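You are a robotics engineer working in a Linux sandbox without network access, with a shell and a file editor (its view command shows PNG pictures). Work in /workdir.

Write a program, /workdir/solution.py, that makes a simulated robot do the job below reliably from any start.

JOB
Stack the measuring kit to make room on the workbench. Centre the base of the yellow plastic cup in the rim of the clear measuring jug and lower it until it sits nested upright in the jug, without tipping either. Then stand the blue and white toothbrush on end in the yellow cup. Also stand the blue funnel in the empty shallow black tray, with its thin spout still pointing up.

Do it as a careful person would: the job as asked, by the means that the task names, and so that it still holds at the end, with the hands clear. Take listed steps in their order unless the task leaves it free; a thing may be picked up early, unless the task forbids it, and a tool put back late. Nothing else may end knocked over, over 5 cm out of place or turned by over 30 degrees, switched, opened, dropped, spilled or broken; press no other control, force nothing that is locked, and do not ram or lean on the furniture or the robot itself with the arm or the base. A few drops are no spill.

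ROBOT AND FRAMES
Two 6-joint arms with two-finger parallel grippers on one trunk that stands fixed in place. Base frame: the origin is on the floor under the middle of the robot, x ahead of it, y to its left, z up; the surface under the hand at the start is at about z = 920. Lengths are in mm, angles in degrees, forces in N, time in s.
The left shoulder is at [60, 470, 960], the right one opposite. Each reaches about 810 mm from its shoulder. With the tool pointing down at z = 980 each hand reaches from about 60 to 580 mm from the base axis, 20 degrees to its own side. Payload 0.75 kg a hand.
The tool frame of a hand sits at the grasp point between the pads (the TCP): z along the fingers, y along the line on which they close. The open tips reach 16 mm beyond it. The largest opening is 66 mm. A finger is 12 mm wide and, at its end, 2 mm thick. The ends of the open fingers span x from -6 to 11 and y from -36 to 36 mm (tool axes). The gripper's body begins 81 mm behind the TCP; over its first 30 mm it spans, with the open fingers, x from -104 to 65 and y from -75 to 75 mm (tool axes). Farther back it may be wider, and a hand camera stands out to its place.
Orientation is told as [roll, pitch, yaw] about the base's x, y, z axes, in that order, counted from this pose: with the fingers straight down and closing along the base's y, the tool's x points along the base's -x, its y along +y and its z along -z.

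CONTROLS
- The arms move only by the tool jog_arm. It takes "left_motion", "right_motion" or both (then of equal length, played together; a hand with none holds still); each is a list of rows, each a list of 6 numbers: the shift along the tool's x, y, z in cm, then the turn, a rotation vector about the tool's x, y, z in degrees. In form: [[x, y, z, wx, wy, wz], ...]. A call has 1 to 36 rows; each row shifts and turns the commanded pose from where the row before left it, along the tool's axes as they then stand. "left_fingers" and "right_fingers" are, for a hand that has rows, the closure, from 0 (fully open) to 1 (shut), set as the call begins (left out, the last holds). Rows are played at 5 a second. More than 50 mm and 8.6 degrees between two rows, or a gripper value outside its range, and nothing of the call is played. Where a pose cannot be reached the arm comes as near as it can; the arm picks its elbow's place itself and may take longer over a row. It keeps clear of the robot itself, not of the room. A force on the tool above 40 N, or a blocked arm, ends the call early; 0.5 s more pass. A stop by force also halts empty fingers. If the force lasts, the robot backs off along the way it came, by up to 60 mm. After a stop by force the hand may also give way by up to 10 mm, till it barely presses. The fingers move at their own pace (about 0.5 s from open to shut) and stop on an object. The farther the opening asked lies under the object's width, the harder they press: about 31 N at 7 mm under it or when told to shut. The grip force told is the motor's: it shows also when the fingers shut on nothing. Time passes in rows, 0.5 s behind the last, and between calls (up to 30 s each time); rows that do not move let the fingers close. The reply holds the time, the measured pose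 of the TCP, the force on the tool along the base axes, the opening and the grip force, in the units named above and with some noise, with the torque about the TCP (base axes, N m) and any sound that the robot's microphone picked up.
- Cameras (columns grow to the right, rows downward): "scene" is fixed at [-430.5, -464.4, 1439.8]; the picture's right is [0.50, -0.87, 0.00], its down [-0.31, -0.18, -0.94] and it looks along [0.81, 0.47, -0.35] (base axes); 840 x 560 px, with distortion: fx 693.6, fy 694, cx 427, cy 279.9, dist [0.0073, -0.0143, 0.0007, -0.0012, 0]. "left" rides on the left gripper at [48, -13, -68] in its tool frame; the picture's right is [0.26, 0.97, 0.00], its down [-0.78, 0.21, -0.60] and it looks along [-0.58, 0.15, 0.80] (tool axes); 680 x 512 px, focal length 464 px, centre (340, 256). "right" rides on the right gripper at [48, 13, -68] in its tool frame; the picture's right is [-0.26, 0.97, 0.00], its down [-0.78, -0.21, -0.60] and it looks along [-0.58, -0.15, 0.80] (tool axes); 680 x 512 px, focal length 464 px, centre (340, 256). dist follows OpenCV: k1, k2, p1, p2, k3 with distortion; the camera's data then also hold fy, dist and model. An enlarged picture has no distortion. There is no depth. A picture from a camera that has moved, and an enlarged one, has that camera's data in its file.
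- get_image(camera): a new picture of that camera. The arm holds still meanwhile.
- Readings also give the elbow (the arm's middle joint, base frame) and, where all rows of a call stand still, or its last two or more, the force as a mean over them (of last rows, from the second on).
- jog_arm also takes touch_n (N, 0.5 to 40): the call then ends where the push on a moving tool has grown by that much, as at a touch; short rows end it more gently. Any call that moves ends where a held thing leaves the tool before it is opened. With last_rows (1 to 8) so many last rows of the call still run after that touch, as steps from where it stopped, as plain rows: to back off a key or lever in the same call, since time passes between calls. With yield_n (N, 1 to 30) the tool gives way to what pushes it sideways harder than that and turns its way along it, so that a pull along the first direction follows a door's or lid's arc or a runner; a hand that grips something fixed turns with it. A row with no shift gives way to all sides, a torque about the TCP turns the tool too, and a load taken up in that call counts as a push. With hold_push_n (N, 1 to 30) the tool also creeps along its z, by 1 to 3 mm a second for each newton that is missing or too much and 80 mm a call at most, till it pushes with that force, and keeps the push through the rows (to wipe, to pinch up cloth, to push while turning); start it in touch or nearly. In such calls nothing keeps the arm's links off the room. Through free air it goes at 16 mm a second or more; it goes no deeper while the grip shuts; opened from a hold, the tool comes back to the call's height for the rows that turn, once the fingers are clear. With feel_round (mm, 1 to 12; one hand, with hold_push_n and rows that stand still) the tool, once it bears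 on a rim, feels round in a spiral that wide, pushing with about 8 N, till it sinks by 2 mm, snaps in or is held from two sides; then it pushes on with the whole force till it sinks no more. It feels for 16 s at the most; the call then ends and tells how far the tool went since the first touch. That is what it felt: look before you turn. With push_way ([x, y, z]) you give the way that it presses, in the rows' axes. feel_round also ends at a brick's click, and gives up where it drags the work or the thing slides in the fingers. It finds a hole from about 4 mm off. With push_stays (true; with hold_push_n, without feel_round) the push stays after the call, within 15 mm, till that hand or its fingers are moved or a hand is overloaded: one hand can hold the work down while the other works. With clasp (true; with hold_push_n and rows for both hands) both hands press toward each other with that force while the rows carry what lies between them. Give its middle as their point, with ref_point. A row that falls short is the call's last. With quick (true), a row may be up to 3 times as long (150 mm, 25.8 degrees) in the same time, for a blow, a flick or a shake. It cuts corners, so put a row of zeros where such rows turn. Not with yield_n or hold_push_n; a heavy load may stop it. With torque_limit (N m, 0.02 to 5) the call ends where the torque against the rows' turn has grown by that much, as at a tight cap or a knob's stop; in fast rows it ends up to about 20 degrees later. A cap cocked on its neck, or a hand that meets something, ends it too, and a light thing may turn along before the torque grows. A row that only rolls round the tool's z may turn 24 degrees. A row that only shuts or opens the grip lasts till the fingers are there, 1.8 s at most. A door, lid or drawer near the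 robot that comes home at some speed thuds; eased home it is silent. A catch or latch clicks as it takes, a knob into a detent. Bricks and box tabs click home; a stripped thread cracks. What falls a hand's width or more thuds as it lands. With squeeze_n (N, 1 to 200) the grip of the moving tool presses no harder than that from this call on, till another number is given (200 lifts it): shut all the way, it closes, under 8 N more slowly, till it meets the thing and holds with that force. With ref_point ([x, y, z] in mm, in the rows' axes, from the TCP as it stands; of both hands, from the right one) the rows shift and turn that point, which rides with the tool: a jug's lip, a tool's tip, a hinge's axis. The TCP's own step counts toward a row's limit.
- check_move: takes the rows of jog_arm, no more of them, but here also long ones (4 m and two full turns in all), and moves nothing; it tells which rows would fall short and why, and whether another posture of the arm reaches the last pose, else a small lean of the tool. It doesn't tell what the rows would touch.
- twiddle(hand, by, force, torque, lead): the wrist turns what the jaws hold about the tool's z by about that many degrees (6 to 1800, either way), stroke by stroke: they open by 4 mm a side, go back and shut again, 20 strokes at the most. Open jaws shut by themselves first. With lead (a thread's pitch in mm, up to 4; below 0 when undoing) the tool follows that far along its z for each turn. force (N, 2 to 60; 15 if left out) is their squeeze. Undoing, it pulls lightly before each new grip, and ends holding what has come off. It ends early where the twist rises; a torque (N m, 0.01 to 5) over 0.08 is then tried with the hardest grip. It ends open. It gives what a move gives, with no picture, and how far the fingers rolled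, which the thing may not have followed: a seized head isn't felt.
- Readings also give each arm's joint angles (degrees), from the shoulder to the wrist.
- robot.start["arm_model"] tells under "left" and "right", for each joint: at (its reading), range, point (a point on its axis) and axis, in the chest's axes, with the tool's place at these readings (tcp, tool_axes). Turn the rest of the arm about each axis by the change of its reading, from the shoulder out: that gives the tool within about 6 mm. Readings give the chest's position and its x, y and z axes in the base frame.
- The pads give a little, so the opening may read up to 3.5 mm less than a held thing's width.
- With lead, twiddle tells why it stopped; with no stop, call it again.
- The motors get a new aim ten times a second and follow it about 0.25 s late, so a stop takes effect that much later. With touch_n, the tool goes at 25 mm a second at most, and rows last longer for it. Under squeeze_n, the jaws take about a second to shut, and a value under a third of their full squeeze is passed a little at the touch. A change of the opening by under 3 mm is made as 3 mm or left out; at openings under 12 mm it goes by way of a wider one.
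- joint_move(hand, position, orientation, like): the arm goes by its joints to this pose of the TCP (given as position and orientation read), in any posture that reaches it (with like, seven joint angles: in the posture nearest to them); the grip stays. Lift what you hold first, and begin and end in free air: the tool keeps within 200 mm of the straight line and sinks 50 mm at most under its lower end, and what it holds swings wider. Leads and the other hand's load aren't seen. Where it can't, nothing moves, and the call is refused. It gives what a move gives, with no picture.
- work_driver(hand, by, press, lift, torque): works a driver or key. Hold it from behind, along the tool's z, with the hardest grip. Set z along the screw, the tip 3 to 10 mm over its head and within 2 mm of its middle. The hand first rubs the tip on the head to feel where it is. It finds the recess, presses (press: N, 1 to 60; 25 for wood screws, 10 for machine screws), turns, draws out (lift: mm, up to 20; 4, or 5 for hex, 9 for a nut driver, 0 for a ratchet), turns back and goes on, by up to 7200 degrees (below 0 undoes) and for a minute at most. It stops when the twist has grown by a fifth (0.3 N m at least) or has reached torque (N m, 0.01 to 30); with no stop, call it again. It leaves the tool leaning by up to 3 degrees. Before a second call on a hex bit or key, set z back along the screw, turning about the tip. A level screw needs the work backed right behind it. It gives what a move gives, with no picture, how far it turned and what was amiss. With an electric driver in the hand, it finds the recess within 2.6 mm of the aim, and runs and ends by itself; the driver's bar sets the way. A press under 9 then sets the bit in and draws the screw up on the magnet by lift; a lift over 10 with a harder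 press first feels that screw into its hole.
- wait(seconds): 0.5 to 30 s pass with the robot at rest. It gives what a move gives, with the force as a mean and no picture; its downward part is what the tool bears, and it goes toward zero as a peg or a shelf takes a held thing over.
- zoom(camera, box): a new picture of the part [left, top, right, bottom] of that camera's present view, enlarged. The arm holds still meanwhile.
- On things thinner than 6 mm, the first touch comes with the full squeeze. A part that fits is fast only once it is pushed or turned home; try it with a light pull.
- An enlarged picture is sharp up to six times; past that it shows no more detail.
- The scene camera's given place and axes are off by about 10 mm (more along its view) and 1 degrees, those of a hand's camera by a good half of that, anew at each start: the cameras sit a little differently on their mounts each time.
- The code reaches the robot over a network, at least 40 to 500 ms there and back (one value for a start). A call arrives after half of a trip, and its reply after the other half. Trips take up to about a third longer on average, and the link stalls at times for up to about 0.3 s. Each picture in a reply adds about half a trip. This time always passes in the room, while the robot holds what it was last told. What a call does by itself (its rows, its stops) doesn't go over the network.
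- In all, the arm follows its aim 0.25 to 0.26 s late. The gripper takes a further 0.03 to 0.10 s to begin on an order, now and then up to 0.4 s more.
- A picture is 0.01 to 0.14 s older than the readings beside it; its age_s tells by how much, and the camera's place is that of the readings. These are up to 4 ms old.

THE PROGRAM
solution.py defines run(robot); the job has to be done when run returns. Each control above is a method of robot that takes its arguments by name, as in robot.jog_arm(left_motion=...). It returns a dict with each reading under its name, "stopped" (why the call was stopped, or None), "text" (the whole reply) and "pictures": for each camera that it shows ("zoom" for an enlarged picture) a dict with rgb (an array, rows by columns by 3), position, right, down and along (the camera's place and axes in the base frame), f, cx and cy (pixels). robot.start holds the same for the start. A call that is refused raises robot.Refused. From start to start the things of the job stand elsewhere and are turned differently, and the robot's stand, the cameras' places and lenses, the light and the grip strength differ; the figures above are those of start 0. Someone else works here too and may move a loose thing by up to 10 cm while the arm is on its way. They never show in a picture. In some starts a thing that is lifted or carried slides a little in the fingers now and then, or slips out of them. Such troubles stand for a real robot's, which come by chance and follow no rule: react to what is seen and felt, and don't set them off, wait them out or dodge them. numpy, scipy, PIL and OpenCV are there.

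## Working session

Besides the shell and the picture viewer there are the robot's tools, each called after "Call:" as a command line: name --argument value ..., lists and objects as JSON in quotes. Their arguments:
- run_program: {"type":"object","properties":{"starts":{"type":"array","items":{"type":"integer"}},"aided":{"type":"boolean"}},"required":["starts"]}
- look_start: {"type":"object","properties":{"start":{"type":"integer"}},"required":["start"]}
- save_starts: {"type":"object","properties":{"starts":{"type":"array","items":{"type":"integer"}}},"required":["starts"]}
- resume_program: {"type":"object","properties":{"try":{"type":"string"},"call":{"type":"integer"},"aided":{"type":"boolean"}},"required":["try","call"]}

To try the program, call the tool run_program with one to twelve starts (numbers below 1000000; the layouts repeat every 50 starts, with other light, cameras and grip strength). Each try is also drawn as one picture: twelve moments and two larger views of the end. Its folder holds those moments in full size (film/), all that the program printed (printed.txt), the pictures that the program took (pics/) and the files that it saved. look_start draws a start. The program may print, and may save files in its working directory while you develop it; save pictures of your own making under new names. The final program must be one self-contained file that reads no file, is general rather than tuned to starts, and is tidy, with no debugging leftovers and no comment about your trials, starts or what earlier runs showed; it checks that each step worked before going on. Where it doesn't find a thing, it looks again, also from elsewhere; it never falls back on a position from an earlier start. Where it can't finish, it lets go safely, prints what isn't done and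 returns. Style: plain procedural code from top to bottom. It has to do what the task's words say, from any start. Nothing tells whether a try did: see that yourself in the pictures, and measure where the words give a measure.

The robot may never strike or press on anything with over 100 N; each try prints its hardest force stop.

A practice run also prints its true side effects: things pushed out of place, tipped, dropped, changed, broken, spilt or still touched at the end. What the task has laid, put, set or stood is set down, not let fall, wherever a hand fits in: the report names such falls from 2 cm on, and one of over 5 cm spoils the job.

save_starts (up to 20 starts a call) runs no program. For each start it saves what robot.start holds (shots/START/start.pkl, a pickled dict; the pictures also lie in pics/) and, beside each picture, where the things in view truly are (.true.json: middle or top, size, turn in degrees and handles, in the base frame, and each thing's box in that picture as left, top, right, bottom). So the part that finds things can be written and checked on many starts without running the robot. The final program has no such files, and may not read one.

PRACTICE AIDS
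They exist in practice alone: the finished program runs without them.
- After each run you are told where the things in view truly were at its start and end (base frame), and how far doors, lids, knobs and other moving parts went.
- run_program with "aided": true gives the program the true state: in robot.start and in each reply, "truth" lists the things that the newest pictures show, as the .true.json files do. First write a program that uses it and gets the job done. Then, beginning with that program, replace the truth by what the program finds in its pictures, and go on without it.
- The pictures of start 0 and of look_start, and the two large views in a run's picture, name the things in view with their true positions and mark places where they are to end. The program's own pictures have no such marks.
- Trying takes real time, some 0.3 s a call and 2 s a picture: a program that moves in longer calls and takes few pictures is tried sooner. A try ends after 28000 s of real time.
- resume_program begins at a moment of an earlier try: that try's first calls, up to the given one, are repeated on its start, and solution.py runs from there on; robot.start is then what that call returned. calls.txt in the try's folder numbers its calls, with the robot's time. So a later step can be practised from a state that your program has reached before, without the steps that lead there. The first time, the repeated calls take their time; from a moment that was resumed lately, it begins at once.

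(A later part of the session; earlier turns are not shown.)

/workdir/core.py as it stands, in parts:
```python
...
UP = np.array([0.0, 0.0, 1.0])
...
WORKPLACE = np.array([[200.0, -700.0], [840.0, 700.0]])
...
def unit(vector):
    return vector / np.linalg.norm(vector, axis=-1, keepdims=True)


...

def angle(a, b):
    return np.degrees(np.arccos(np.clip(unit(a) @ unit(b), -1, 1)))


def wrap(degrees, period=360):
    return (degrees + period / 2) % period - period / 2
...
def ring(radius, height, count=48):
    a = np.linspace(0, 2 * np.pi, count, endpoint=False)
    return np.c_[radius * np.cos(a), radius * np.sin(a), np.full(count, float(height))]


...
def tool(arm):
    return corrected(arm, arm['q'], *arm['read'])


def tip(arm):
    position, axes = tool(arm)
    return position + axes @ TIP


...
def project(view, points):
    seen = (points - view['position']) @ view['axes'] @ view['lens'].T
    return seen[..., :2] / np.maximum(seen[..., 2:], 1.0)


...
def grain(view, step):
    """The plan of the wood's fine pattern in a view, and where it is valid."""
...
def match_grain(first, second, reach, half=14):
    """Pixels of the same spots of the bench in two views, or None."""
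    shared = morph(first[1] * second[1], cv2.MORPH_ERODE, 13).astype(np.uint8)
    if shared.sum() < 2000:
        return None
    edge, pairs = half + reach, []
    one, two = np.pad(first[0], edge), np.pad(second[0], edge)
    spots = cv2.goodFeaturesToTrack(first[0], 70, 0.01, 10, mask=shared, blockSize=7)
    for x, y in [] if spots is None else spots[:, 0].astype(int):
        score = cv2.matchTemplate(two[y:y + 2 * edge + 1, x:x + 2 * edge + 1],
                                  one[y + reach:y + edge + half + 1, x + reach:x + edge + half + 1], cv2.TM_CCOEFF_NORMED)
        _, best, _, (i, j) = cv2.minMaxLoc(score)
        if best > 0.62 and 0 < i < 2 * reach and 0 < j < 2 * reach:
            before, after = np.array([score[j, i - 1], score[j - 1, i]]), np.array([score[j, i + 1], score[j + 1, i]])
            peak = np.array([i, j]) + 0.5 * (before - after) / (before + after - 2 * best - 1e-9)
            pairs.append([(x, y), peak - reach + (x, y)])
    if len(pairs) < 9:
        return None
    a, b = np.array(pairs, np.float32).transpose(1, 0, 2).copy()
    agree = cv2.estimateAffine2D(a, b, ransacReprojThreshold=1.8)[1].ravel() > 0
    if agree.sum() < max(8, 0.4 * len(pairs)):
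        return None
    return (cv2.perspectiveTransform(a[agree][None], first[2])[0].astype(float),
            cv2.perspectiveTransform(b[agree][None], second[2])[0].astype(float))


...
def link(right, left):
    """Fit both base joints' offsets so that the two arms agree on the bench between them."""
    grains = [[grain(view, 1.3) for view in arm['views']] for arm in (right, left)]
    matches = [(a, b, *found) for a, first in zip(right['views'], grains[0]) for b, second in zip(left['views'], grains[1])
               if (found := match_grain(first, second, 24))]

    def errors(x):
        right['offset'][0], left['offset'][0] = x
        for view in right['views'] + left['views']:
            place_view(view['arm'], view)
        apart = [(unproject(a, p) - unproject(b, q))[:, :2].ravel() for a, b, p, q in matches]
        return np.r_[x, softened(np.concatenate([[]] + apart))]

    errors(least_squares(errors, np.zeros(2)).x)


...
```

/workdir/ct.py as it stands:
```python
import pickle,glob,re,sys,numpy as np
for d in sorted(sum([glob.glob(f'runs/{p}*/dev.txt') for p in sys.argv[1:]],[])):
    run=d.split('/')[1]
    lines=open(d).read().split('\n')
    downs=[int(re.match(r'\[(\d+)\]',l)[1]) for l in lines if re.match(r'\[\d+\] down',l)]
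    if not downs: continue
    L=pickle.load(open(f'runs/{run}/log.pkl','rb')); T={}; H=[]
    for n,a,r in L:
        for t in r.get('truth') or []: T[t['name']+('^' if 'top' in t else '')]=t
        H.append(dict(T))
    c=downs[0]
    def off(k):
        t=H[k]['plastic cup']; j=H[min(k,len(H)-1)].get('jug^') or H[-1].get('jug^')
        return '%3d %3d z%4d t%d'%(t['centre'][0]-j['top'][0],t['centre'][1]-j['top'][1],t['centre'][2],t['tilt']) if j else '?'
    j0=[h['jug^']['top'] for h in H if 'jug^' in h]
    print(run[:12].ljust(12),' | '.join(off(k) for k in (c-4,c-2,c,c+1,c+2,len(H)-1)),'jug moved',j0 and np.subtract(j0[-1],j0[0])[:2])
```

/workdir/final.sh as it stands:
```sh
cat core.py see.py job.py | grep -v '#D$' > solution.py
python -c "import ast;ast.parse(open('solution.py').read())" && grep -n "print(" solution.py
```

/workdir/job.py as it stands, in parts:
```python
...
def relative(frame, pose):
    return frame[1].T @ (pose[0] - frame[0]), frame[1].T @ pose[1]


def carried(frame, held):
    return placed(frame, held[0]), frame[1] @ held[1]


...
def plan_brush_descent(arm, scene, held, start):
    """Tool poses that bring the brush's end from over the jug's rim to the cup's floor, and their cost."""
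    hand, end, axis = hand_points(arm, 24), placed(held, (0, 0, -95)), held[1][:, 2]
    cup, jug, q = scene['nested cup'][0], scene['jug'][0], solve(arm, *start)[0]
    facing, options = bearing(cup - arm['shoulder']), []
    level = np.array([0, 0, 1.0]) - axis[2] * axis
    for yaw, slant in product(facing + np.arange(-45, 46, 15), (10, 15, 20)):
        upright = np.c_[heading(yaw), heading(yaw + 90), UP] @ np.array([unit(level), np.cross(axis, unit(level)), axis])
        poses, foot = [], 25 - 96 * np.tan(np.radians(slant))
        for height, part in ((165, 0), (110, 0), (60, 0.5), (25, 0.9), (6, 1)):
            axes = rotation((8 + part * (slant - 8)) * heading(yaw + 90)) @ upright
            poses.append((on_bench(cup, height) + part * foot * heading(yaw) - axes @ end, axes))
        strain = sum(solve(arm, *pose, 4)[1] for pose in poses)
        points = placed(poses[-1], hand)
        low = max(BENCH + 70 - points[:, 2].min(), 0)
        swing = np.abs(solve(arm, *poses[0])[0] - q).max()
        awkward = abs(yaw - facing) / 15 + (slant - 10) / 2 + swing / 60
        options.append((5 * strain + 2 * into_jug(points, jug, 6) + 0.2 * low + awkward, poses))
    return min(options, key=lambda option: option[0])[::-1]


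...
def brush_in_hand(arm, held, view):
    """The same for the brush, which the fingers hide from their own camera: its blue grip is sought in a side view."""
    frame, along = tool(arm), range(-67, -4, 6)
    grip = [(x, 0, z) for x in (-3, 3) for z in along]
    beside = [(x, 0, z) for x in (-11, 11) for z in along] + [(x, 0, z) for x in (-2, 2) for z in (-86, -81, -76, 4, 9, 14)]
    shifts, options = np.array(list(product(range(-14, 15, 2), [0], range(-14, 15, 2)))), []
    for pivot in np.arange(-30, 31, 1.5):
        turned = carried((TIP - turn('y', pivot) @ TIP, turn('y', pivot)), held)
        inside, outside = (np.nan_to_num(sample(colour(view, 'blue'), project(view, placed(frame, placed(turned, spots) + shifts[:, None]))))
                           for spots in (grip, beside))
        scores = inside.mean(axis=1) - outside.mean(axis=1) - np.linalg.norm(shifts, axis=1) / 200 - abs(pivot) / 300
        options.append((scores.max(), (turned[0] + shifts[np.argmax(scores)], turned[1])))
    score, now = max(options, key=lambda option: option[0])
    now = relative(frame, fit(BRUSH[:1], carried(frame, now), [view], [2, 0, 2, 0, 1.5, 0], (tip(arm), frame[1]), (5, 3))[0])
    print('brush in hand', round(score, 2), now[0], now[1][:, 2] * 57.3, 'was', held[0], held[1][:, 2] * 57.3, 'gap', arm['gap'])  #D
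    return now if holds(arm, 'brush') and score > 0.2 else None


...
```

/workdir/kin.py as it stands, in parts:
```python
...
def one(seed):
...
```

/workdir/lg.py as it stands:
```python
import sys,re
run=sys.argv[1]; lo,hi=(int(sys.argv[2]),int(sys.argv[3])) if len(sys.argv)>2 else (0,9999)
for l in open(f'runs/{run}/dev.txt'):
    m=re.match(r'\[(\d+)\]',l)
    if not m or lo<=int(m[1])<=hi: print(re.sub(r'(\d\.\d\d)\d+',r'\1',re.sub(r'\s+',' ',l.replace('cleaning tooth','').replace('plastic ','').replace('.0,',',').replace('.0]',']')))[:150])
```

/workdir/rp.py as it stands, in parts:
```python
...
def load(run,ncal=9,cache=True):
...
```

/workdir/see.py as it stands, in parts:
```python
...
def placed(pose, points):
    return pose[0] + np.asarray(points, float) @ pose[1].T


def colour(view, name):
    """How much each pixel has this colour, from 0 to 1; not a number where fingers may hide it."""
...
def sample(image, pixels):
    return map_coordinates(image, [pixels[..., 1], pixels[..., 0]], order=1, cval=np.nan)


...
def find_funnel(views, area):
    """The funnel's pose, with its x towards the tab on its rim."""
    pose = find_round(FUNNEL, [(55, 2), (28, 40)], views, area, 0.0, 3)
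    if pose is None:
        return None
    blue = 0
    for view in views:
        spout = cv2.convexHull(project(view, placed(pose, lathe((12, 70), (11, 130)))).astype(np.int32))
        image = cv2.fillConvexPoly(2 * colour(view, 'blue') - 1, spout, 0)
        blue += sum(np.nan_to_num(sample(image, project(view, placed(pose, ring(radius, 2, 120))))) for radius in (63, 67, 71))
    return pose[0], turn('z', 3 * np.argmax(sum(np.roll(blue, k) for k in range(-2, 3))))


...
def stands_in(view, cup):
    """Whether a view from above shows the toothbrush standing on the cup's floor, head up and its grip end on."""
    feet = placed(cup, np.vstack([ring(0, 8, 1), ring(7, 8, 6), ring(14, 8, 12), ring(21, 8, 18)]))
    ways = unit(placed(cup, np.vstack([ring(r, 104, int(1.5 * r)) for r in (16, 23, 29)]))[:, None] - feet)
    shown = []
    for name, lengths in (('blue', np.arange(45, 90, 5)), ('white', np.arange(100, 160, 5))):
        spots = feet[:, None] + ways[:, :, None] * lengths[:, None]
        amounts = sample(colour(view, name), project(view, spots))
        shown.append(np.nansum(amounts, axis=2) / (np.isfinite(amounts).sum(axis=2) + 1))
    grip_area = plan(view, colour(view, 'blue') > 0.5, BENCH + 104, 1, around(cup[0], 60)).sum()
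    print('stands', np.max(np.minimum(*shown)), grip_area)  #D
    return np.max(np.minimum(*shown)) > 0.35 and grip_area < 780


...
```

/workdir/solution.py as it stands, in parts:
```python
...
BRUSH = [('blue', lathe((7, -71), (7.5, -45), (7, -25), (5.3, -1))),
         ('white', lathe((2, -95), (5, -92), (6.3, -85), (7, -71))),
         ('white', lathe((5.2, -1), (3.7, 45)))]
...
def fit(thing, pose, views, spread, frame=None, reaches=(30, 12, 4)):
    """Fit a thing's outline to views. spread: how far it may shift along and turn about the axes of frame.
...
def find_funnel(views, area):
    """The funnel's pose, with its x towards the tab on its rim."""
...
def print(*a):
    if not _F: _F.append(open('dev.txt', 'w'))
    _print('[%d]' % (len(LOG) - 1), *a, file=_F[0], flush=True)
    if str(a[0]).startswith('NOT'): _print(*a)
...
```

Call:
run_program --starts '[252,254,257,260,261,263,266,267]' --aided true

```text
start 252: the program ran to its end; ended at 277 s after 145 calls; force stops 0; side effects: none; picture: runs/016_start252/film.png
truly, at the start (base frame, mm): plastic cup middle [523.0, -278.0, 970.0], turned -90.0 degrees; jug top [563.0, -148.0, 924.0], turned 177.0 degrees; cleaning toothbrush middle [454.0, -350.0, 928.0], turned 7.0 degrees; beaker top [523.0, -278.0, 924.0], turned -90.0 degrees; funnel middle [531.0, 362.0, 982.0], turned -158.0 degrees; draining tray top [501.0, 128.0, 922.0], turned 86.0 degrees; hex key middle [450.0, -490.0, 922.0], turned -10.0 degrees; usb stick middle [590.0, -510.0, 924.0], turned -30.0 degrees; smudged paper towel middle [474.0, -736.0, 922.0], its own corners [[378.0, -563.0, 923.0], [308.0, -832.0, 896.0], [570.0, -909.0, 923.0], [647.0, -640.0, 923.0]], 100% lying open; wet cube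 middle [670.0, -480.0, 939.0], turned -70.0 degrees; wet pawn middle [670.0, -400.0, 949.0], turned -90.0 degrees; measuring jug middle [548.0, -147.0, 992.0], turned 177.0 degrees
truly, at the end (base frame, mm): plastic cup middle [569.0, -160.0, 974.0], turned -108.0 degrees; jug top [563.0, -148.0, 924.0], turned 177.0 degrees; cleaning toothbrush middle [586.0, -152.0, 1014.0], turned 29.0 degrees; beaker top [569.0, -160.0, 928.0], turned -108.0 degrees; funnel middle [494.0, 134.0, 986.0], turned 133.0 degrees; hex key middle [450.0, -490.0, 922.0], turned -10.0 degrees; usb stick middle [590.0, -510.0, 924.0], turned -30.0 degrees
truly, parts that move: washer timer dial turns from 0 (shut) to 180 (open) degrees: 0 at the start, 0 to 0 on the way, 0 at the end; washer start key slides from 0 (shut) to 2 (open) mm: -0 at the start, -0 to -0 on the way, -0 at the end; curing box door turns from 0 (shut) to 110 (open) degrees: 0 at the start, 0 to 0 on the way, 0 at the end; curing box timer dial turns from 0 (shut) to 180 (open) degrees: 0 at the start, 0 to 0 on the way, 0 at the end; curing box start key slides from 0 (shut) to 2 (open) mm: -0 at the start, -0 to -0 on the way, -0 at the end

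start 254: the program ran to its end; ended at 291 s after 119 calls; force stops 0; side effects: none; picture: runs/016_start254/film.png
truly, at the start (base frame, mm): plastic cup middle [326.0, -302.0, 970.0], turned 65.0 degrees; jug top [408.0, -73.0, 924.0], turned -86.0 degrees; cleaning toothbrush middle [319.0, -426.0, 928.0], turned 173.0 degrees; beaker top [326.0, -302.0, 924.0], turned 65.0 degrees; funnel middle [409.0, 386.0, 982.0], turned 149.0 degrees; draining tray top [387.0, 108.0, 922.0], turned -172.0 degrees; hex key middle [350.0, -540.0, 922.0], turned -10.0 degrees; usb stick middle [490.0, -560.0, 924.0], turned -30.0 degrees; wet pawn middle [570.0, -450.0, 949.0], turned -90.0 degrees; wet cube middle [570.0, -530.0, 939.0], turned -70.0 degrees; washer start key middle [619.0, -325.0, 966.0], slid to -0.0 (shut 0.0, open 2.0); smudged paper towel middle [374.0, -786.0, 922.0], its own corners [[278.0, -613.0, 923.0], [208.0, -882.0, 896.0], [470.0, -959.0, 923.0], [547.0, -690.0, 923.0]], 100% lying open; drip tray middle [630.0, -490.0, 929.0], turned -90.0 degrees; wet tower middle [670.0, -530.0, 960.0], turned -30.0 degrees; wet bracket middle [670.0, -450.0, 946.0], turned -50.0 degrees; measuring jug middle [409.0, -88.0, 992.0], turned -86.0 degrees
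truly, at the end (base frame, mm): plastic cup middle [406.0, -73.0, 974.0], turned 65.0 degrees; jug top [408.0, -73.0, 924.0], turned -85.0 degrees; cleaning toothbrush middle [416.0, -50.0, 1022.0], turned 62.0 degrees; beaker top [406.0, -73.0, 928.0], turned 65.0 degrees; funnel middle [382.0, 110.0, 986.0], turned 151.0 degrees; hex key middle [350.0, -540.0, 922.0], turned -10.0 degrees; usb stick middle [490.0, -560.0, 924.0], turned -30.0 degrees; wet pawn middle [570.0, -450.0, 949.0], turned -90.0 degrees; wet cube middle [570.0, -530.0, 939.0], turned -70.0 degrees; washer start key middle [619.0, -325.0, 966.0], slid to -0.0 (shut 0.0, open 2.0); drip tray middle [630.0, -490.0, 929.0], turned -90.0 degrees; washer timer dial middle [608.0, -255.0, 966.0], turned to 0.0 degrees (shut 0.0, open 180.0)
truly, parts that move: washer start key slides from 0 (shut) to 2 (open) mm: -0 at the start, -0 to -0 on the way, -0 at the end; washer timer dial turns from 0 (shut) to 180 (open) degrees: 0 at the start, 0 to 0 on the way, 0 at the end; curing box door turns from 0 (shut) to 110 (open) degrees: 0 at the start, 0 to 0 on the way, 0 at the end; curing box start key slides from 0 (shut) to 2 (open) mm: -0 at the start, -0 to -0 on the way, -0 at the end; curing box timer dial turns from 0 (shut) to 180 (open) degrees: 0 at the start, 0 to 0 on the way, 0 at the end; bench scale tare button slides from 0 (shut) to 2 (open) mm: -0 at the start, -0 to -0 on the way, -0 at the end

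start 257: the program ran to its end; ended at 286 s after 137 calls; force stops 0; side effects: none; picture: runs/016_start257/film.png
truly, at the start (base frame, mm): plastic cup middle [510.0, -212.0, 970.0], turned -29.0 degrees; jug top [356.0, -109.0, 924.0], turned 88.0 degrees; cleaning toothbrush middle [385.0, -423.0, 928.0], turned -159.0 degrees; beaker top [510.0, -212.0, 924.0], turned -29.0 degrees; funnel middle [505.0, 453.0, 982.0], turned -107.0 degrees; draining tray top [401.0, 110.0, 922.0], turned 76.0 degrees; hex key middle [350.0, -490.0, 922.0], turned -10.0 degrees; usb stick middle [490.0, -510.0, 924.0], turned -30.0 degrees; wet cube middle [570.0, -480.0, 939.0], turned -70.0 degrees; wet pawn middle [570.0, -400.0, 949.0], turned -90.0 degrees; smudged paper towel middle [374.0, -736.0, 922.0], its own corners [[278.0, -563.0, 923.0], [208.0, -832.0, 896.0], [470.0, -909.0, 923.0], [547.0, -640.0, 923.0]], 100% lying open; drip tray middle [630.0, -440.0, 929.0], turned -90.0 degrees; measuring jug middle [357.0, -94.0, 992.0], turned 88.0 degrees; washer start key middle [619.0, -275.0, 966.0], slid to -0.0 (shut 0.0, open 2.0); silicone mat middle [418.0, -797.0, 921.0], its own corners [[270.0, -557.0, 921.0], [254.0, -1026.0, 921.0], [566.0, -1037.0, 921.0], [582.0, -568.0, 921.0]], 100% lying open; curing box door middle [624.0, 203.0, 1113.0], turned to 0.0 degrees (shut 0.0, open 110.0)
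truly, at the end (base frame, mm): plastic cup middle [355.0, -106.0, 974.0], turned -64.0 degrees; jug top [356.0, -109.0, 924.0], turned 88.0 degrees; cleaning toothbrush middle [375.0, -91.0, 1022.0], turned 21.0 degrees; beaker top [355.0, -106.0, 928.0], turned -64.0 degrees; funnel middle [394.0, 106.0, 986.0], turned -150.0 degrees; hex key middle [350.0, -490.0, 922.0], turned -10.0 degrees; usb stick middle [490.0, -510.0, 924.0], turned -30.0 degrees; wet pawn middle [570.0, -400.0, 949.0], turned -90.0 degrees; wet cube middle [570.0, -480.0, 939.0], turned -70.0 degrees; measuring jug middle [357.0, -94.0, 992.0], turned 88.0 degrees; smudged paper towel middle [374.0, -736.0, 922.0], its own corners [[278.0, -563.0, 923.0], [208.0, -832.0, 896.0], [470.0, -909.0, 923.0], [547.0, -640.0, 923.0]], 100% lying open; curing box door middle [624.0, 203.0, 1113.0], turned to 0.0 degrees (shut 0.0, open 110.0); washer start key middle [619.0, -275.0, 966.0], slid to -0.0 (shut 0.0, open 2.0); drip tray middle [630.0, -440.0, 929.0], turned -90.0 degrees
truly, parts that move: washer start key slides from 0 (shut) to 2 (open) mm: -0 at the start, -0 to -0 on the way, -0 at the end; curing box door turns from 0 (shut) to 110 (open) degrees: 0 at the start, 0 to 0 on the way, 0 at the end; washer timer dial turns from 0 (shut) to 180 (open) degrees: 0 at the start, 0 to 0 on the way, 0 at the end; curing box timer dial turns from 0 (shut) to 180 (open) degrees: 0 at the start, 0 to 0 on the way, 0 at the end; curing box start key slides from 0 (shut) to 2 (open) mm: -0 at the start, -0 to -0 on the way, -0 at the end; bench scale tare button slides from 0 (shut) to 2 (open) mm: -0 at the start, -0 to -0 on the way, -0 at the end

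start 260: the program ran to its end; ended at 307 s after 126 calls; force stops 0; side effects: none; picture: runs/016_start260/film.png
truly, at the start (base frame, mm): plastic cup middle [450.0, -270.0, 970.0], turned -90.0 degrees; jug top [389.0, -109.0, 924.0], turned -90.0 degrees; cleaning toothbrush middle [383.0, -394.0, 928.0], turned -139.0 degrees; beaker top [450.0, -270.0, 924.0], turned -90.0 degrees; funnel middle [480.0, 487.0, 982.0], turned 142.0 degrees; draining tray top [367.0, 113.0, 922.0], turned 79.0 degrees; hex key middle [350.0, -490.0, 922.0], turned -10.0 degrees; usb stick middle [490.0, -510.0, 924.0], turned -30.0 degrees; wet cube middle [570.0, -480.0, 939.0], turned -70.0 degrees; wet pawn middle [570.0, -400.0, 949.0], turned -90.0 degrees; smudged paper towel middle [374.0, -736.0, 922.0], its own corners [[278.0, -563.0, 923.0], [208.0, -832.0, 896.0], [470.0, -909.0, 923.0], [547.0, -640.0, 923.0]], 100% lying open; measuring jug middle [389.0, -124.0, 992.0], turned -90.0 degrees; drip tray middle [630.0, -440.0, 929.0], turned -90.0 degrees; washer start key middle [619.0, -275.0, 966.0], slid to -0.0 (shut 0.0, open 2.0); silicone mat middle [418.0, -797.0, 921.0], its own corners [[270.0, -557.0, 921.0], [254.0, -1026.0, 921.0], [566.0, -1037.0, 921.0], [582.0, -568.0, 921.0]], 100% lying open; curing box door middle [624.0, 203.0, 1113.0], turned to 0.0 degrees (shut 0.0, open 110.0)
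truly, at the end (base frame, mm): plastic cup middle [383.0, -116.0, 974.0], turned -97.0 degrees; jug top [389.0, -109.0, 924.0], turned -90.0 degrees; cleaning toothbrush middle [405.0, -103.0, 1022.0], turned 35.0 degrees; beaker top [383.0, -116.0, 928.0], turned -97.0 degrees; funnel middle [366.0, 117.0, 986.0], turned 121.0 degrees; hex key middle [350.0, -490.0, 922.0], turned -10.0 degrees; usb stick middle [490.0, -510.0, 924.0], turned -30.0 degrees; wet cube middle [570.0, -480.0, 939.0], turned -70.0 degrees; wet pawn middle [570.0, -400.0, 949.0], turned -90.0 degrees; measuring jug middle [389.0, -124.0, 992.0], turned -90.0 degrees; smudged paper towel middle [374.0, -736.0, 922.0], its own corners [[278.0, -563.0, 923.0], [208.0, -832.0, 896.0], [470.0, -909.0, 923.0], [547.0, -640.0, 923.0]], 100% lying open; curing box door middle [624.0, 203.0, 1113.0], turned to 0.0 degrees (shut 0.0, open 110.0)
truly, parts that move: washer start key slides from 0 (shut) to 2 (open) mm: -0 at the start, -0 to -0 on the way, -0 at the end; curing box door turns from 0 (shut) to 110 (open) degrees: 0 at the start, 0 to 0 on the way, 0 at the end; washer timer dial turns from 0 (shut) to 180 (open) degrees: 0 at the start, 0 to 0 on the way, 0 at the end; curing box timer dial turns from 0 (shut) to 180 (open) degrees: 0 at the start, 0 to 0 on the way, 0 at the end; curing box start key slides from 0 (shut) to 2 (open) mm: -0 at the start, -0 to -0 on the way, -0 at the end; bench scale tare button slides from 0 (shut) to 2 (open) mm: -0 at the start, -0 to -0 on the way, -0 at the end

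start 261: the program ran to its end; ended at 269 s after 119 calls; force stops 0; side effects: none; picture: runs/016_start261/film.png
truly, at the start (base frame, mm): plastic cup middle [447.0, -359.0, 970.0], turned 131.0 degrees; cleaning toothbrush middle [326.0, -345.0, 928.0], turned -71.0 degrees; beaker top [447.0, -359.0, 924.0], turned 131.0 degrees; funnel middle [453.0, 459.0, 982.0], turned 172.0 degrees; draining tray top [342.0, 157.0, 922.0], turned -10.0 degrees; hex key middle [350.0, -490.0, 922.0], turned -10.0 degrees; usb stick middle [490.0, -510.0, 924.0], turned -30.0 degrees; wet cube middle [570.0, -480.0, 939.0], turned -70.0 degrees; wet pawn middle [570.0, -400.0, 949.0], turned -90.0 degrees; smudged paper towel middle [374.0, -736.0, 922.0], its own corners [[278.0, -563.0, 923.0], [208.0, -832.0, 896.0], [470.0, -909.0, 923.0], [547.0, -640.0, 923.0]], 100% lying open; draining tray middle [342.0, 157.0, 929.0], turned -10.0 degrees; drip tray middle [630.0, -440.0, 929.0], turned -90.0 degrees; washer start key middle [619.0, -275.0, 966.0], slid to -0.0 (shut 0.0, open 2.0); measuring jug middle [354.0, -81.0, 992.0], turned 43.0 degrees; silicone mat middle [418.0, -797.0, 921.0], its own corners [[270.0, -557.0, 921.0], [254.0, -1026.0, 921.0], [566.0, -1037.0, 921.0], [582.0, -568.0, 921.0]], 100% lying open; curing box door middle [624.0, 203.0, 1113.0], turned to 0.0 degrees (shut 0.0, open 110.0)
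truly, at the end (base frame, mm): plastic cup middle [344.0, -92.0, 974.0], turned 146.0 degrees; jug top [343.0, -91.0, 924.0], turned 43.0 degrees; beaker top [344.0, -92.0, 928.0], turned 146.0 degrees; funnel middle [336.0, 160.0, 986.0], turned 128.0 degrees; hex key middle [350.0, -490.0, 922.0], turned -10.0 degrees; usb stick middle [490.0, -510.0, 924.0], turned -30.0 degrees; wet cube middle [570.0, -480.0, 939.0], turned -70.0 degrees; wet pawn middle [570.0, -400.0, 949.0], turned -90.0 degrees; draining tray middle [342.0, 157.0, 929.0], turned -10.0 degrees; smudged paper towel middle [374.0, -736.0, 922.0], its own corners [[278.0, -563.0, 923.0], [208.0, -832.0, 896.0], [470.0, -909.0, 923.0], [547.0, -640.0, 923.0]], 100% lying open; curing box door middle [624.0, 203.0, 1113.0], turned to 0.0 degrees (shut 0.0, open 110.0); measuring jug middle [354.0, -81.0, 992.0], turned 43.0 degrees; drip tray middle [630.0, -440.0, 929.0], turned -90.0 degrees; washer start key middle [619.0, -275.0, 966.0], slid to -0.0 (shut 0.0, open 2.0)
truly, parts that move: washer start key slides from 0 (shut) to 2 (open) mm: -0 at the start, -0 to -0 on the way, -0 at the end; curing box door turns from 0 (shut) to 110 (open) degrees: 0 at the start, 0 to 0 on the way, 0 at the end; washer timer dial turns from 0 (shut) to 180 (open) degrees: 0 at the start, 0 to 0 on the way, 0 at the end; curing box timer dial turns from 0 (shut) to 180 (open) degrees: 0 at the start, 0 to 0 on the way, 0 at the end; bench scale tare button slides from 0 (shut) to 2 (open) mm: -0 at the start, -0 to -0 on the way, -0 at the end

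start 263: the program ran to its end; ended at 276 s after 125 calls; force stops 0; side effects: none; picture: runs/016_start263/film.png
truly, at the start (base frame, mm): plastic cup middle [502.0, -355.0, 970.0], turned -74.0 degrees; cleaning toothbrush middle [370.0, -320.0, 928.0], turned -54.0 degrees; beaker top [502.0, -355.0, 924.0], turned -74.0 degrees; funnel middle [394.0, 440.0, 982.0], turned -121.0 degrees; draining tray top [425.0, 169.0, 922.0], turned -119.0 degrees; hex key middle [400.0, -440.0, 922.0], turned -10.0 degrees; usb stick middle [540.0, -460.0, 924.0], turned -30.0 degrees; smudged paper towel middle [424.0, -686.0, 922.0], its own corners [[328.0, -513.0, 923.0], [258.0, -782.0, 896.0], [520.0, -859.0, 923.0], [597.0, -590.0, 923.0]], 100% lying open; wet cube middle [620.0, -430.0, 939.0], turned -70.0 degrees; draining tray middle [425.0, 169.0, 929.0], turned -119.0 degrees; silicone mat middle [468.0, -747.0, 921.0], its own corners [[320.0, -507.0, 921.0], [304.0, -976.0, 921.0], [616.0, -987.0, 921.0], [632.0, -518.0, 921.0]], 100% lying open; wet pawn middle [620.0, -350.0, 949.0], turned -90.0 degrees; stained paper towel middle [452.0, -790.0, 923.0], its own corners [[325.0, -643.0, 923.0], [310.0, -923.0, 923.0], [579.0, -937.0, 923.0], [594.0, -657.0, 923.0]], 100% lying open; measuring jug middle [419.0, -91.0, 992.0], turned 123.0 degrees; curing box door middle [674.0, 253.0, 1113.0], turned to 0.0 degrees (shut 0.0, open 110.0); tongs middle [610.0, 229.0, 935.0], turned -90.0 degrees
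truly, at the end (base frame, mm): plastic cup middle [428.0, -102.0, 974.0], turned -67.0 degrees; jug top [427.0, -103.0, 924.0], turned 123.0 degrees; cleaning toothbrush middle [449.0, -90.0, 1022.0], turned 27.0 degrees; beaker top [428.0, -102.0, 928.0], turned -67.0 degrees; funnel middle [419.0, 166.0, 986.0], turned -161.0 degrees; hex key middle [400.0, -440.0, 922.0], turned -10.0 degrees; usb stick middle [540.0, -460.0, 924.0], turned -30.0 degrees; smudged paper towel middle [424.0, -686.0, 922.0], its own corners [[328.0, -513.0, 923.0], [258.0, -782.0, 896.0], [520.0, -859.0, 923.0], [597.0, -590.0, 923.0]], 100% lying open; draining tray middle [425.0, 169.0, 929.0], turned -119.0 degrees; wet cube middle [620.0, -430.0, 939.0], turned -70.0 degrees; curing box door middle [674.0, 253.0, 1113.0], turned to 0.0 degrees (shut 0.0, open 110.0); measuring jug middle [419.0, -91.0, 992.0], turned 123.0 degrees
truly, parts that move: curing box door turns from 0 (shut) to 110 (open) degrees: 0 at the start, 0 to 0 on the way, 0 at the end; washer timer dial turns from 0 (shut) to 180 (open) degrees: 0 at the start, 0 to 0 on the way, 0 at the end; washer start key slides from 0 (shut) to 2 (open) mm: -0 at the start, -0 to -0 on the way, -0 at the end; curing box timer dial turns from 0 (shut) to 180 (open) degrees: 0 at the start, 0 to 0 on the way, 0 at the end; curing box start key slides from 0 (shut) to 2 (open) mm: -0 at the start, -0 to -0 on the way, -0 at the end; bench scale tare button slides from 0 (shut) to 2 (open) mm: -0 at the start, -0 to -0 on the way, -0 at the end

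start 266: the program ran to its end; ended at 436 s after 196 calls; force stops 0; side effects: none; picture: runs/016_start266/film.png
truly, at the start (base frame, mm): plastic cup middle [610.0, -386.0, 970.0], turned -76.0 degrees; jug top [534.0, -214.0, 924.0], turned -8.0 degrees; cleaning toothbrush middle [464.0, -426.0, 928.0], turned 34.0 degrees; beaker top [610.0, -386.0, 924.0], turned -76.0 degrees; funnel middle [502.0, 436.0, 982.0], turned 122.0 degrees; draining tray top [529.0, 107.0, 922.0], turned 92.0 degrees; hex key middle [500.0, -540.0, 922.0], turned -10.0 degrees; measuring jug middle [548.0, -216.0, 992.0], turned -8.0 degrees; usb stick middle [640.0, -560.0, 924.0], turned -30.0 degrees
truly, at the end (base frame, mm): plastic cup middle [538.0, -219.0, 974.0], turned -107.0 degrees; cleaning toothbrush middle [562.0, -216.0, 1022.0], turned 11.0 degrees; beaker top [538.0, -219.0, 928.0], turned -107.0 degrees; funnel middle [522.0, 111.0, 986.0], turned 138.0 degrees; hex key middle [500.0, -540.0, 922.0], turned -10.0 degrees; measuring jug middle [549.0, -216.0, 992.0], turned -7.0 degrees
truly, parts that move: curing box door turns from 0 (shut) to 110 (open) degrees: 0 at the start, 0 to 0 on the way, 0 at the end; washer start key slides from 0 (shut) to 2 (open) mm: -0 at the start, -0 to -0 on the way, -0 at the end; washer timer dial turns from 0 (shut) to 180 (open) degrees: 0 at the start, 0 to 0 on the way, 0 at the end; curing box start key slides from 0 (shut) to 2 (open) mm: -0 at the start, -0 to -0 on the way, -0 at the end; curing box timer dial turns from 0 (shut) to 180 (open) degrees: 0 at the start, 0 to 0 on the way, 0 at the end

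start 267: the program ran to its end; ended at 284 s after 126 calls; force stops 0; side effects: none; picture: runs/016_start267/film.png
truly, at the start (base frame, mm): plastic cup middle [431.0, -274.0, 970.0], turned 68.0 degrees; jug top [395.0, -9.0, 924.0], turned 52.0 degrees; cleaning toothbrush middle [309.0, -310.0, 928.0], turned -57.0 degrees; beaker top [431.0, -274.0, 924.0], turned 68.0 degrees; funnel middle [344.0, 499.0, 982.0], turned 9.0 degrees; draining tray top [328.0, 243.0, 922.0], turned -105.0 degrees; hex key middle [350.0, -440.0, 922.0], turned -10.0 degrees; usb stick middle [490.0, -460.0, 924.0], turned -30.0 degrees; draining tray middle [328.0, 243.0, 929.0], turned -105.0 degrees; smudged paper towel middle [374.0, -686.0, 922.0], its own corners [[278.0, -513.0, 923.0], [208.0, -782.0, 896.0], [470.0, -859.0, 923.0], [547.0, -590.0, 923.0]], 100% lying open; wet cube middle [570.0, -430.0, 939.0], turned -70.0 degrees; wet pawn middle [570.0, -350.0, 949.0], turned -90.0 degrees; silicone mat middle [418.0, -747.0, 921.0], its own corners [[270.0, -507.0, 921.0], [254.0, -976.0, 921.0], [566.0, -987.0, 921.0], [582.0, -518.0, 921.0]], 100% lying open; curing box door middle [624.0, 253.0, 1113.0], turned to 0.0 degrees (shut 0.0, open 110.0); stained paper towel middle [402.0, -790.0, 923.0], its own corners [[275.0, -643.0, 923.0], [260.0, -923.0, 923.0], [529.0, -937.0, 923.0], [544.0, -657.0, 923.0]], 100% lying open; drip tray middle [630.0, -390.0, 929.0], turned -90.0 degrees
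truly, at the end (base frame, mm): plastic cup middle [390.0, -4.0, 974.0], turned 67.0 degrees; jug top [395.0, -9.0, 924.0], turned 53.0 degrees; cleaning toothbrush middle [409.0, 12.0, 1022.0], turned 41.0 degrees; beaker top [390.0, -4.0, 928.0], turned 67.0 degrees; funnel middle [333.0, 245.0, 986.0], turned 27.0 degrees; draining tray top [328.0, 243.0, 922.0], turned -105.0 degrees; hex key middle [350.0, -440.0, 922.0], turned -10.0 degrees; usb stick middle [490.0, -460.0, 924.0], turned -30.0 degrees; draining tray middle [328.0, 243.0, 929.0], turned -105.0 degrees; smudged paper towel middle [374.0, -686.0, 922.0], its own corners [[278.0, -513.0, 923.0], [208.0, -782.0, 896.0], [470.0, -859.0, 923.0], [547.0, -590.0, 923.0]], 100% lying open; curing box door middle [624.0, 253.0, 1113.0], turned to 0.0 degrees (shut 0.0, open 110.0); wet cube middle [570.0, -430.0, 939.0], turned -70.0 degrees; wet pawn middle [570.0, -350.0, 949.0], turned -90.0 degrees; silicone mat middle [418.0, -747.0, 921.0], its own corners [[270.0, -507.0, 921.0], [254.0, -976.0, 921.0], [566.0, -987.0, 921.0], [582.0, -518.0, 921.0]], 100% lying open; tongs middle [560.0, 229.0, 935.0], turned -90.0 degrees; curing box timer dial middle [608.0, 245.0, 966.0], turned to 0.0 degrees (shut 0.0, open 180.0)
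truly, parts that move: curing box door turns from 0 (shut) to 110 (open) degrees: 0 at the start, 0 to 0 on the way, 0 at the end; curing box timer dial turns from 0 (shut) to 180 (open) degrees: 0 at the start, 0 to 0 on the way, 0 at the end; washer start key slides from 0 (shut) to 2 (open) mm: -0 at the start, -0 to -0 on the way, -0 at the end; washer timer dial turns from 0 (shut) to 180 (open) degrees: 0 at the start, 0 to 0 on the way, 0 at the end; curing box start key slides from 0 (shut) to 2 (open) mm: -0 at the start, -0 to -0 on the way, -0 at the end
```

```bash
cd /workdir && python ct.py 016; for r in runs/016*; do echo $r $(grep -c "done:" $r/dev.txt) $(grep -c NOT $r/dev.txt) $(grep "T cleaning" $r/dev.txt | tail -1 | sed 's/  */ /g'); done; python lg.py 016_start266 34 175 | grep -v "T funnel\|close funnel" | cut -c1-110 | head -70
```

```text
016_start252   6  -3 z 998 t7 |   5  -4 z 980 t8 |   4  -4 z 977 t9 |   5 -11 z 975 t1 |   6 -11 z 974 t0 |   6 -12 z 974 t0 jug moved [0. 0.]
016_start254  -5  -3 z1129 t10 |   1  -2 z1021 t2 |   7  -1 z 977 t8 |   5  -1 z 976 t5 |  -2   0 z 974 t0 |  -2   0 z 974 t0 jug moved [0. 0.]
016_start257   5  -2 z 986 t6 |   3  -2 z 986 t6 |   6   0 z 977 t8 |   4   0 z 976 t5 |  -1   3 z 974 t0 |  -1   3 z 974 t0 jug moved [0. 0.]
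016_start260  -1  -5 z1034 t3 |   4  -8 z 994 t8 |   5  -7 z 979 t10 |   1  -9 z 976 t5 |  -6  -7 z 974 t0 |  -6  -7 z 974 t0 jug moved [0. 0.]
016_start261   1   0 z1025 t1 |   5  -3 z 987 t6 |   6  -4 z 977 t7 |   4  -4 z 976 t5 |   1  -1 z 974 t0 |   1  -1 z 974 t0 jug moved [0. 0.]
016_start263  -7  -4 z1131 t8 |   1   0 z1026 t1 |   6  -3 z 977 t9 |   4  -3 z 976 t5 |   1   1 z 974 t0 |   1   1 z 974 t0 jug moved [0. 0.]
016_start266  -9  -3 z1136 t10 |  -2   0 z1031 t0 |   4  -4 z 977 t8 |   4  -5 z 975 t1 |   4  -5 z 974 t0 |   4  -5 z 974 t0 jug moved [0. 0.]
016_start267   8   0 z 988 t7 |   5  -1 z 981 t8 |   7   0 z 978 t10 |   5   0 z 977 t7 |  -5   5 z 974 t0 |  -5   5 z 974 t0 jug moved [0. 0.]
runs/016_start252 3 0 [96] T cleaning toothbrush [586.0, -152.0, 1014.0] tilt 61 yaw 29.0
runs/016_start254 3 0 [84] T cleaning toothbrush [416.0, -50.0, 1022.0] tilt 78 yaw 62.0
runs/016_start257 3 0 [103] T cleaning toothbrush [375.0, -91.0, 1022.0] tilt 81 yaw 21.0
runs/016_start260 3 0 [90] T cleaning toothbrush [405.0, -103.0, 1022.0] tilt 79 yaw 35.0
runs/016_start261 3 0 [86] T cleaning toothbrush [361.0, -74.0, 1022.0] tilt 80 yaw 64.0
runs/016_start263 3 0 [87] T cleaning toothbrush [449.0, -90.0, 1022.0] tilt 79 yaw 27.0
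runs/016_start266 3 0 [161] T cleaning toothbrush [562.0, -216.0, 1022.0] tilt 79 yaw 11.0
runs/016_start267 3 0 [90] T cleaning toothbrush [409.0, 12.0, 1022.0] tilt 78 yaw 41.0
[38] post jug [1.6 0.8 0. ] 
[41] close cup 113 1.01 [-0.4 0.5 -1.5] 0.0 
[47] close cup 110 1.0 [ 0.6 0.5 -0.9] 0.0 
[51] T cup [609, -384, 970] tilt 0 yaw -75.0 
[52] T cup [608, -384, 989] tilt 0 yaw -75.0 
[53] in hand 1 107 0.96 [ 19.1 -26.9 95.1] [-11.1 -5. -56. ] was [ 18.6 -29.6 95.9] [-10. -4.3 -56.3] gap 3.2 
[54] T cup [615, -383, 1167] tilt 19 yaw -75.0 
[55] T cup [525, -218, 1136] tilt 10 yaw -87.0 
[56] in hand 1 108 1.0 [ 17.9 -26.3 96.2] [-10.7 -5.3 -56. ] was [ 19.1 -26.9 95.1] [-11.1 -5. -56. ] gap 3.2 
[57] T cup [525, -217, 1136] tilt 10 yaw -87.0 
[57] watch jug [ 1.6 -0.8 0. ] False 
[58] T cup [532, -214, 1031] tilt 0 yaw -100.0 
[59] in hand 1 117 1.04 [ 18.1 -26.4 95.4] [-10.3 -5.3 -56.1] was [ 17.9 -26.3 96.2] [-10.7 -5.3 -56. ] gap 3.
[60] T cup [539, -218, 989] tilt 6 yaw -100.0 
[61] T cup [538, -218, 977] tilt 8 yaw -100.0 
[61] T measuring jug [549, -216, 992] tilt 0 yaw -7.0 
[61] down [-1.5 -0.3 1.5] 
[62] T cup [538, -219, 975] tilt 1 yaw -106.0 
[63] T cup [538, -219, 974] tilt 0 yaw -107.0 
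[69] post nested cup [0.9 1.3 0. ] 
[71] brush cost 26.73 False 
[75] close brush 98 0.86 [1.5 1.1 0. ] 90.0 
[76] T brush [544, -459, 928] tilt 11 yaw 27.0 
[80] close brush 0 0.0 [0. 0. 0.] 90.0 
[80] the brush is not where it was 
[83] post nested cup [1.9 0.6 0. ] 
[88] brush cost 29.15 False 
[91] close brush 91 0.93 [-0.1 0.5 0. ] 90.0 
[97] close brush 63 0.93 [-2.4 -1.1 0. ] 90.0 
[101] brush down [-1. 0.5 -2. ] 4.99 
[102] brush up [-1.1 0.3 -2.1] 
[103] T brush [543, -457, 929] tilt 10 yaw 26.0 
[104] T brush [543, -458, 951] tilt 10 yaw 26.0 
[105] T brush [574, -447, 928] tilt 11 yaw 28.0 
[105] right arm stopped: stopped in row 11 (right hand): the held thing left the tool; the commanded pose is n
[109] stands 0.0 0.0 
[111] post nested cup [1.9 0.6 0. ] 
[115] brush cost 49.71 2.67 
[118] close brush 113 0.86 [0. 0.8 0. ] 90.0 
[122] close brush 130 0.79 [-1.6 -0.8 0. ] 90.0 
[126] T brush [573, -446, 928] tilt 0 yaw 27.0 
[126] brush down [-0.4 0.9 -1.8] 0.0 
[127] brush up [-0.3 0.7 -1.8] 
[128] T brush [573, -446, 929] tilt 3 yaw 28.0 
[129] T brush [573, -446, 944] tilt 3 yaw 28.0 
[130] T brush [570, -445, 1180] tilt 13 yaw 28.0 
[131] T brush [477, -442, 1165] tilt 8 yaw -128.0 
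[132] T brush [462, -425, 1165] tilt 8 yaw -146.0 
[133] T brush [462, -425, 961] tilt 2 yaw -147.0 
[133] putting the brush back 
[134] T brush [465, -426, 930] tilt 2 yaw -147.0 
[135] T brush [465, -426, 928] tilt 0 yaw -147.0 
[138] post nested cup [1.6 1.1 0. ] 
[141] brush cost 2.69 False 
[144] close brush 91 0.86 [-2.9 -0.9 0. ] 90.0 
[146] close brush 84 0.76 [-2.4 -1.4 0. ] 90.0 
[149] brush down [-1.2 0.2 -0.9] 25.00 
[150] brush up [-1.6 0.4 -1.5] 
[151] T brush [465, -425, 928] tilt 0 yaw -148.0 
[152] T brush [461, -425, 942] tilt 0 yaw -148.0 
[153] T brush [458, -426, 1200] tilt 1 yaw -149.0 
[154] T brush [549, -219, 1188] tilt 82 yaw 1.0 
[155] T brush [550, -218, 1189] tilt 82 yaw 10.0 
[156] watch nested cup [ 0. -0.4 0. ] False 
[156] brush in hand 0.9 [-43.2 -0.8 32.4] [ 51.8 -0.4 -24.4] was [-40.5 -0.8 31.3] [ 52. -0.4 -24.1] gap 9.0 
[157] T brush [549, -213, 1175] tilt 82 yaw 10.0 
[158] T brush [549, -213, 1174] tilt 82 yaw 10.0 
[158] watch nested cup [ 0.1 -0.4 0. ] False 
[158] brush in hand 0.93 [-44. -0.8 33.3] [ 51.5 -0.4 -25. ] was [-43.2 -0.8 32.4] [ 51.8 -0.4 -24.4] gap 9.0 
[159] T brush [559, -216, 1037] tilt 79 yaw 13.0 
```

```bash
cd /workdir && python - <<'EOF'
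s=open('see.py').read()
s=s.replace("standing on the cup's floor, head up and its grip end on.","standing head up on the cup's floor, not lying across the cup.")
old='''        blue += sum(np.nan_to_num(sample(image, project(view, placed(pose, ring(radius, 2, 120))))) for radius in (63, 67, 71))
'''
new='''        for radius in (63, 67, 71):
            blue += np.nan_to_num(sample(image, project(view, placed(pose, ring(radius, 2, 120)))))
'''
assert old in s; s=s.replace(old,new); open('see.py','w').write(s)
s=open('job.py').read()
old='''    frame, along = tool(arm), range(-67, -4, 6)
    grip = [(x, 0, z) for x in (-3, 3) for z in along]
    beside = [(x, 0, z) for x in (-11, 11) for z in along] + [(x, 0, z) for x in (-2, 2) for z in (-86, -81, -76, 4, 9, 14)]
'''
new='''    frame, blue, along = tool(arm), colour(view, 'blue'), range(-67, -4, 6)
    grip = list(product((-3, 3), [0], along))
    beside = list(product((-11, 11), [0], along)) + list(product((-2, 2), [0], (-86, -81, -76, 4, 9, 14)))
'''
assert old in s; s=s.replace(old,new)
old='''        inside, outside = (np.nan_to_num(sample(colour(view, 'blue'), project(view, placed(frame, placed(turned, spots) + shifts[:, None]))))
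                           for spots in (grip, beside))
'''
new='''        pixels = [project(view, placed(frame, placed(turned, spots) + shifts[:, None])) for spots in (grip, beside)]
        inside, outside = (np.nan_to_num(sample(blue, spots)) for spots in pixels)
'''
assert old in s; s=s.replace(old,new)
open('job.py','w').write(s)
EOF
sh final.sh >/dev/null; awk 'length>120 {print FILENAME": "FNR": "length": "$0}' core.py see.py job.py | grep -v '#D$'; python -m pyflakes solution.py 2>&1 | head; python - <<'EOF'
import ast,re
src=open('/workdir/solution.py').read(); t=ast.parse(src)
names=[n.name for n in t.body if isinstance(n,ast.FunctionDef)]+[x.id for n in t.body if isinstance(n,ast.Assign) for tg in n.targets for x in ast.walk(tg) if isinstance(x,ast.Name)]
print('unused:',[n for n in names if len(re.findall(r'\b'+n+r'\b',src))<2])
for f in t.body:
    if isinstance(f,ast.FunctionDef):
        st={x.id for x in ast.walk(f) if isinstance(x,ast.Name) and isinstance(x.ctx,ast.Store)}|{a.arg for a in f.args.args}; ld={x.id for x in ast.walk(f) if isinstance(x,ast.Name) and isinstance(x.ctx,ast.Load)}
        if st-ld-{'_'}: print(f.name,st-ld)
EOF
```

```text
core.py: 350: 122:                                   one[y + reach:y + edge + half + 1, x + reach:x + edge + half + 1], cv2.TM_CCOEFF_NORMED)
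core.py: 416: 123:     matches = [(a, b, *found) for a, first in zip(right['views'], grains[0]) for b, second in zip(left['views'], grains[1])
job.py: 106: 121:         upright = np.c_[heading(yaw), heading(yaw + 90), UP] @ np.array([unit(level), np.cross(axis, unit(level)), axis])
job.py: 333: 125:     now = relative(frame, fit(BRUSH[:1], carried(frame, now), [view], [2, 0, 2, 0, 1.5, 0], (tip(arm), frame[1]), (5, 3))[0])
python3.13: No module named pyflakes
unused: ['angle', 'run']
```

```bash
cd /workdir && python - <<'EOF'
s=open('core.py').read()
old='''def angle(a, b):
    return np.degrees(np.arccos(np.clip(unit(a) @ unit(b), -1, 1)))


'''
assert old in s; s=s.replace(old,'')
open('dev.py','a').write('\n'+old); open('rp.py','a').write('\n'+old)
old='''        score = cv2.matchTemplate(two[y:y + 2 * edge + 1, x:x + 2 * edge + 1],
                                  one[y + reach:y + edge + half + 1, x + reach:x + edge + half + 1], cv2.TM_CCOEFF_NORMED)
'''
new='''        patch = one[y + reach:y + edge + half + 1, x + reach:x + edge + half + 1]
        score = cv2.matchTemplate(two[y:y + 2 * edge + 1, x:x + 2 * edge + 1], patch, cv2.TM_CCOEFF_NORMED)
'''
assert old in s; s=s.replace(old,new)
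old='''    grains = [[grain(view, 1.3) for view in arm['views']] for arm in (right, left)]
    matches = [(a, b, *found) for a, first in zip(right['views'], grains[0]) for b, second in zip(left['views'], grains[1])
               if (found := match_grain(first, second, 24))]
'''
new='''    grains = [[(view, grain(view, 1.3)) for view in arm['views']] for arm in (right, left)]
    matches = [(a, b, *found) for (a, first), (b, second) in product(*grains)
               if (found := match_grain(first, second, 24))]
'''
assert old in s; s=s.replace(old,new); open('core.py','w').write(s)
s=open('job.py').read()
old='''    level = np.array([0, 0, 1.0]) - axis[2] * axis
'''
new='''    level = unit(UP - axis[2] * axis)
'''
assert old in s; s=s.replace(old,new)
old="np.array([unit(level), np.cross(axis, unit(level)), axis])"
assert old in s; s=s.replace(old,"np.array([level, np.cross(axis, level), axis])")
old='''    now = relative(frame, fit(BRUSH[:1], carried(frame, now), [view], [2, 0, 2, 0, 1.5, 0], (tip(arm), frame[1]), (5, 3))[0])
'''
new='''    pose = fit(BRUSH[:1], carried(frame, now), [view], [2, 0, 2, 0, 1.5, 0], (tip(arm), frame[1]), (5, 3))[0]
    now = relative(frame, pose)
'''
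assert old in s; s=s.replace(old,new); open('job.py','w').write(s)
EOF
sh final.sh >/dev/null; awk 'length>120' solution.py | wc -l; grep -n "angle(" solution.py; diff solution_015.py solution.py | grep -c '^[<>]'; python kin.py 2 6 | cut -c1-160; cat > t.py <<'EOF'
from rp import *
exec(open('job.py').read())
arms,V=load('016_start266'); print(arms['right']['offset'],arms['left']['offset'])
v=[v for v in V['left'] if v['call']==156][0]; a=arms['right']; a['q'],a['read'],a['gap']=v['both']['right']
ax=np.array([52,-.4,-24.1])/57.3; R=np.c_[np.cross([0,1,0],ax),[0,1,0],ax]
print(brush_in_hand(a,(np.array([-40.5,-.8,31.3]),R),v)[0]); print(find_funnel(arms['left']['views'],WORKPLACE))
EOF
python t.py; grep "cal" runs/016_start266/dev.txt
```

```text
0
38
2 None None [True, True, True] ['off3', 'cost19'] {'cup-jug': (7, 'go<pinch<take_cup'), 'hand-jug': (8, 'go<lower_brush<stand_brush')}
3 None None [True, True, True] ['off1'] {'cup-jug': (1, 'follow<lower_cup<nest_cup')}
4 None None [True, True, True] ['off1'] {'cup-jug': (1, 'follow<lower_cup<nest_cup')}
5 None None [True, True, True] ['off1'] {'cup-jug': (1, 'follow<lower_cup<nest_cup')}
[ 1.   0.3  0.  -4.1 -0.5  1.7] [ 0.1 -0.4  0.2 -1.8 -2.2 -1.1]
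brush in hand 0.9 [-44.6  -0.8  30.6] [ 51.8  -0.4 -24.6] was [-40.5  -0.8  31.3] [ 52.   -0.4 -24.1] gap 9.0
[-44.6  -0.8  30.6]
(array([516.5, 421.1, 920.9]), array([[-0.5, -0.8,  0. ],
       [ 0.8, -0.5,  0. ],
       [ 0. ,  0. ,  1. ]]))
[16] cal [ 0.   0.3  0.  -4.1 -0.5  1.7] [-3.5 -4.2 -6.2 -0.2 -0.1  0.4]
[32] cal [ 0.  -0.4  0.2 -1.8 -2.2 -1.1] [ 2.6 -4.  -3.1  0.5  0.   0.4]
```

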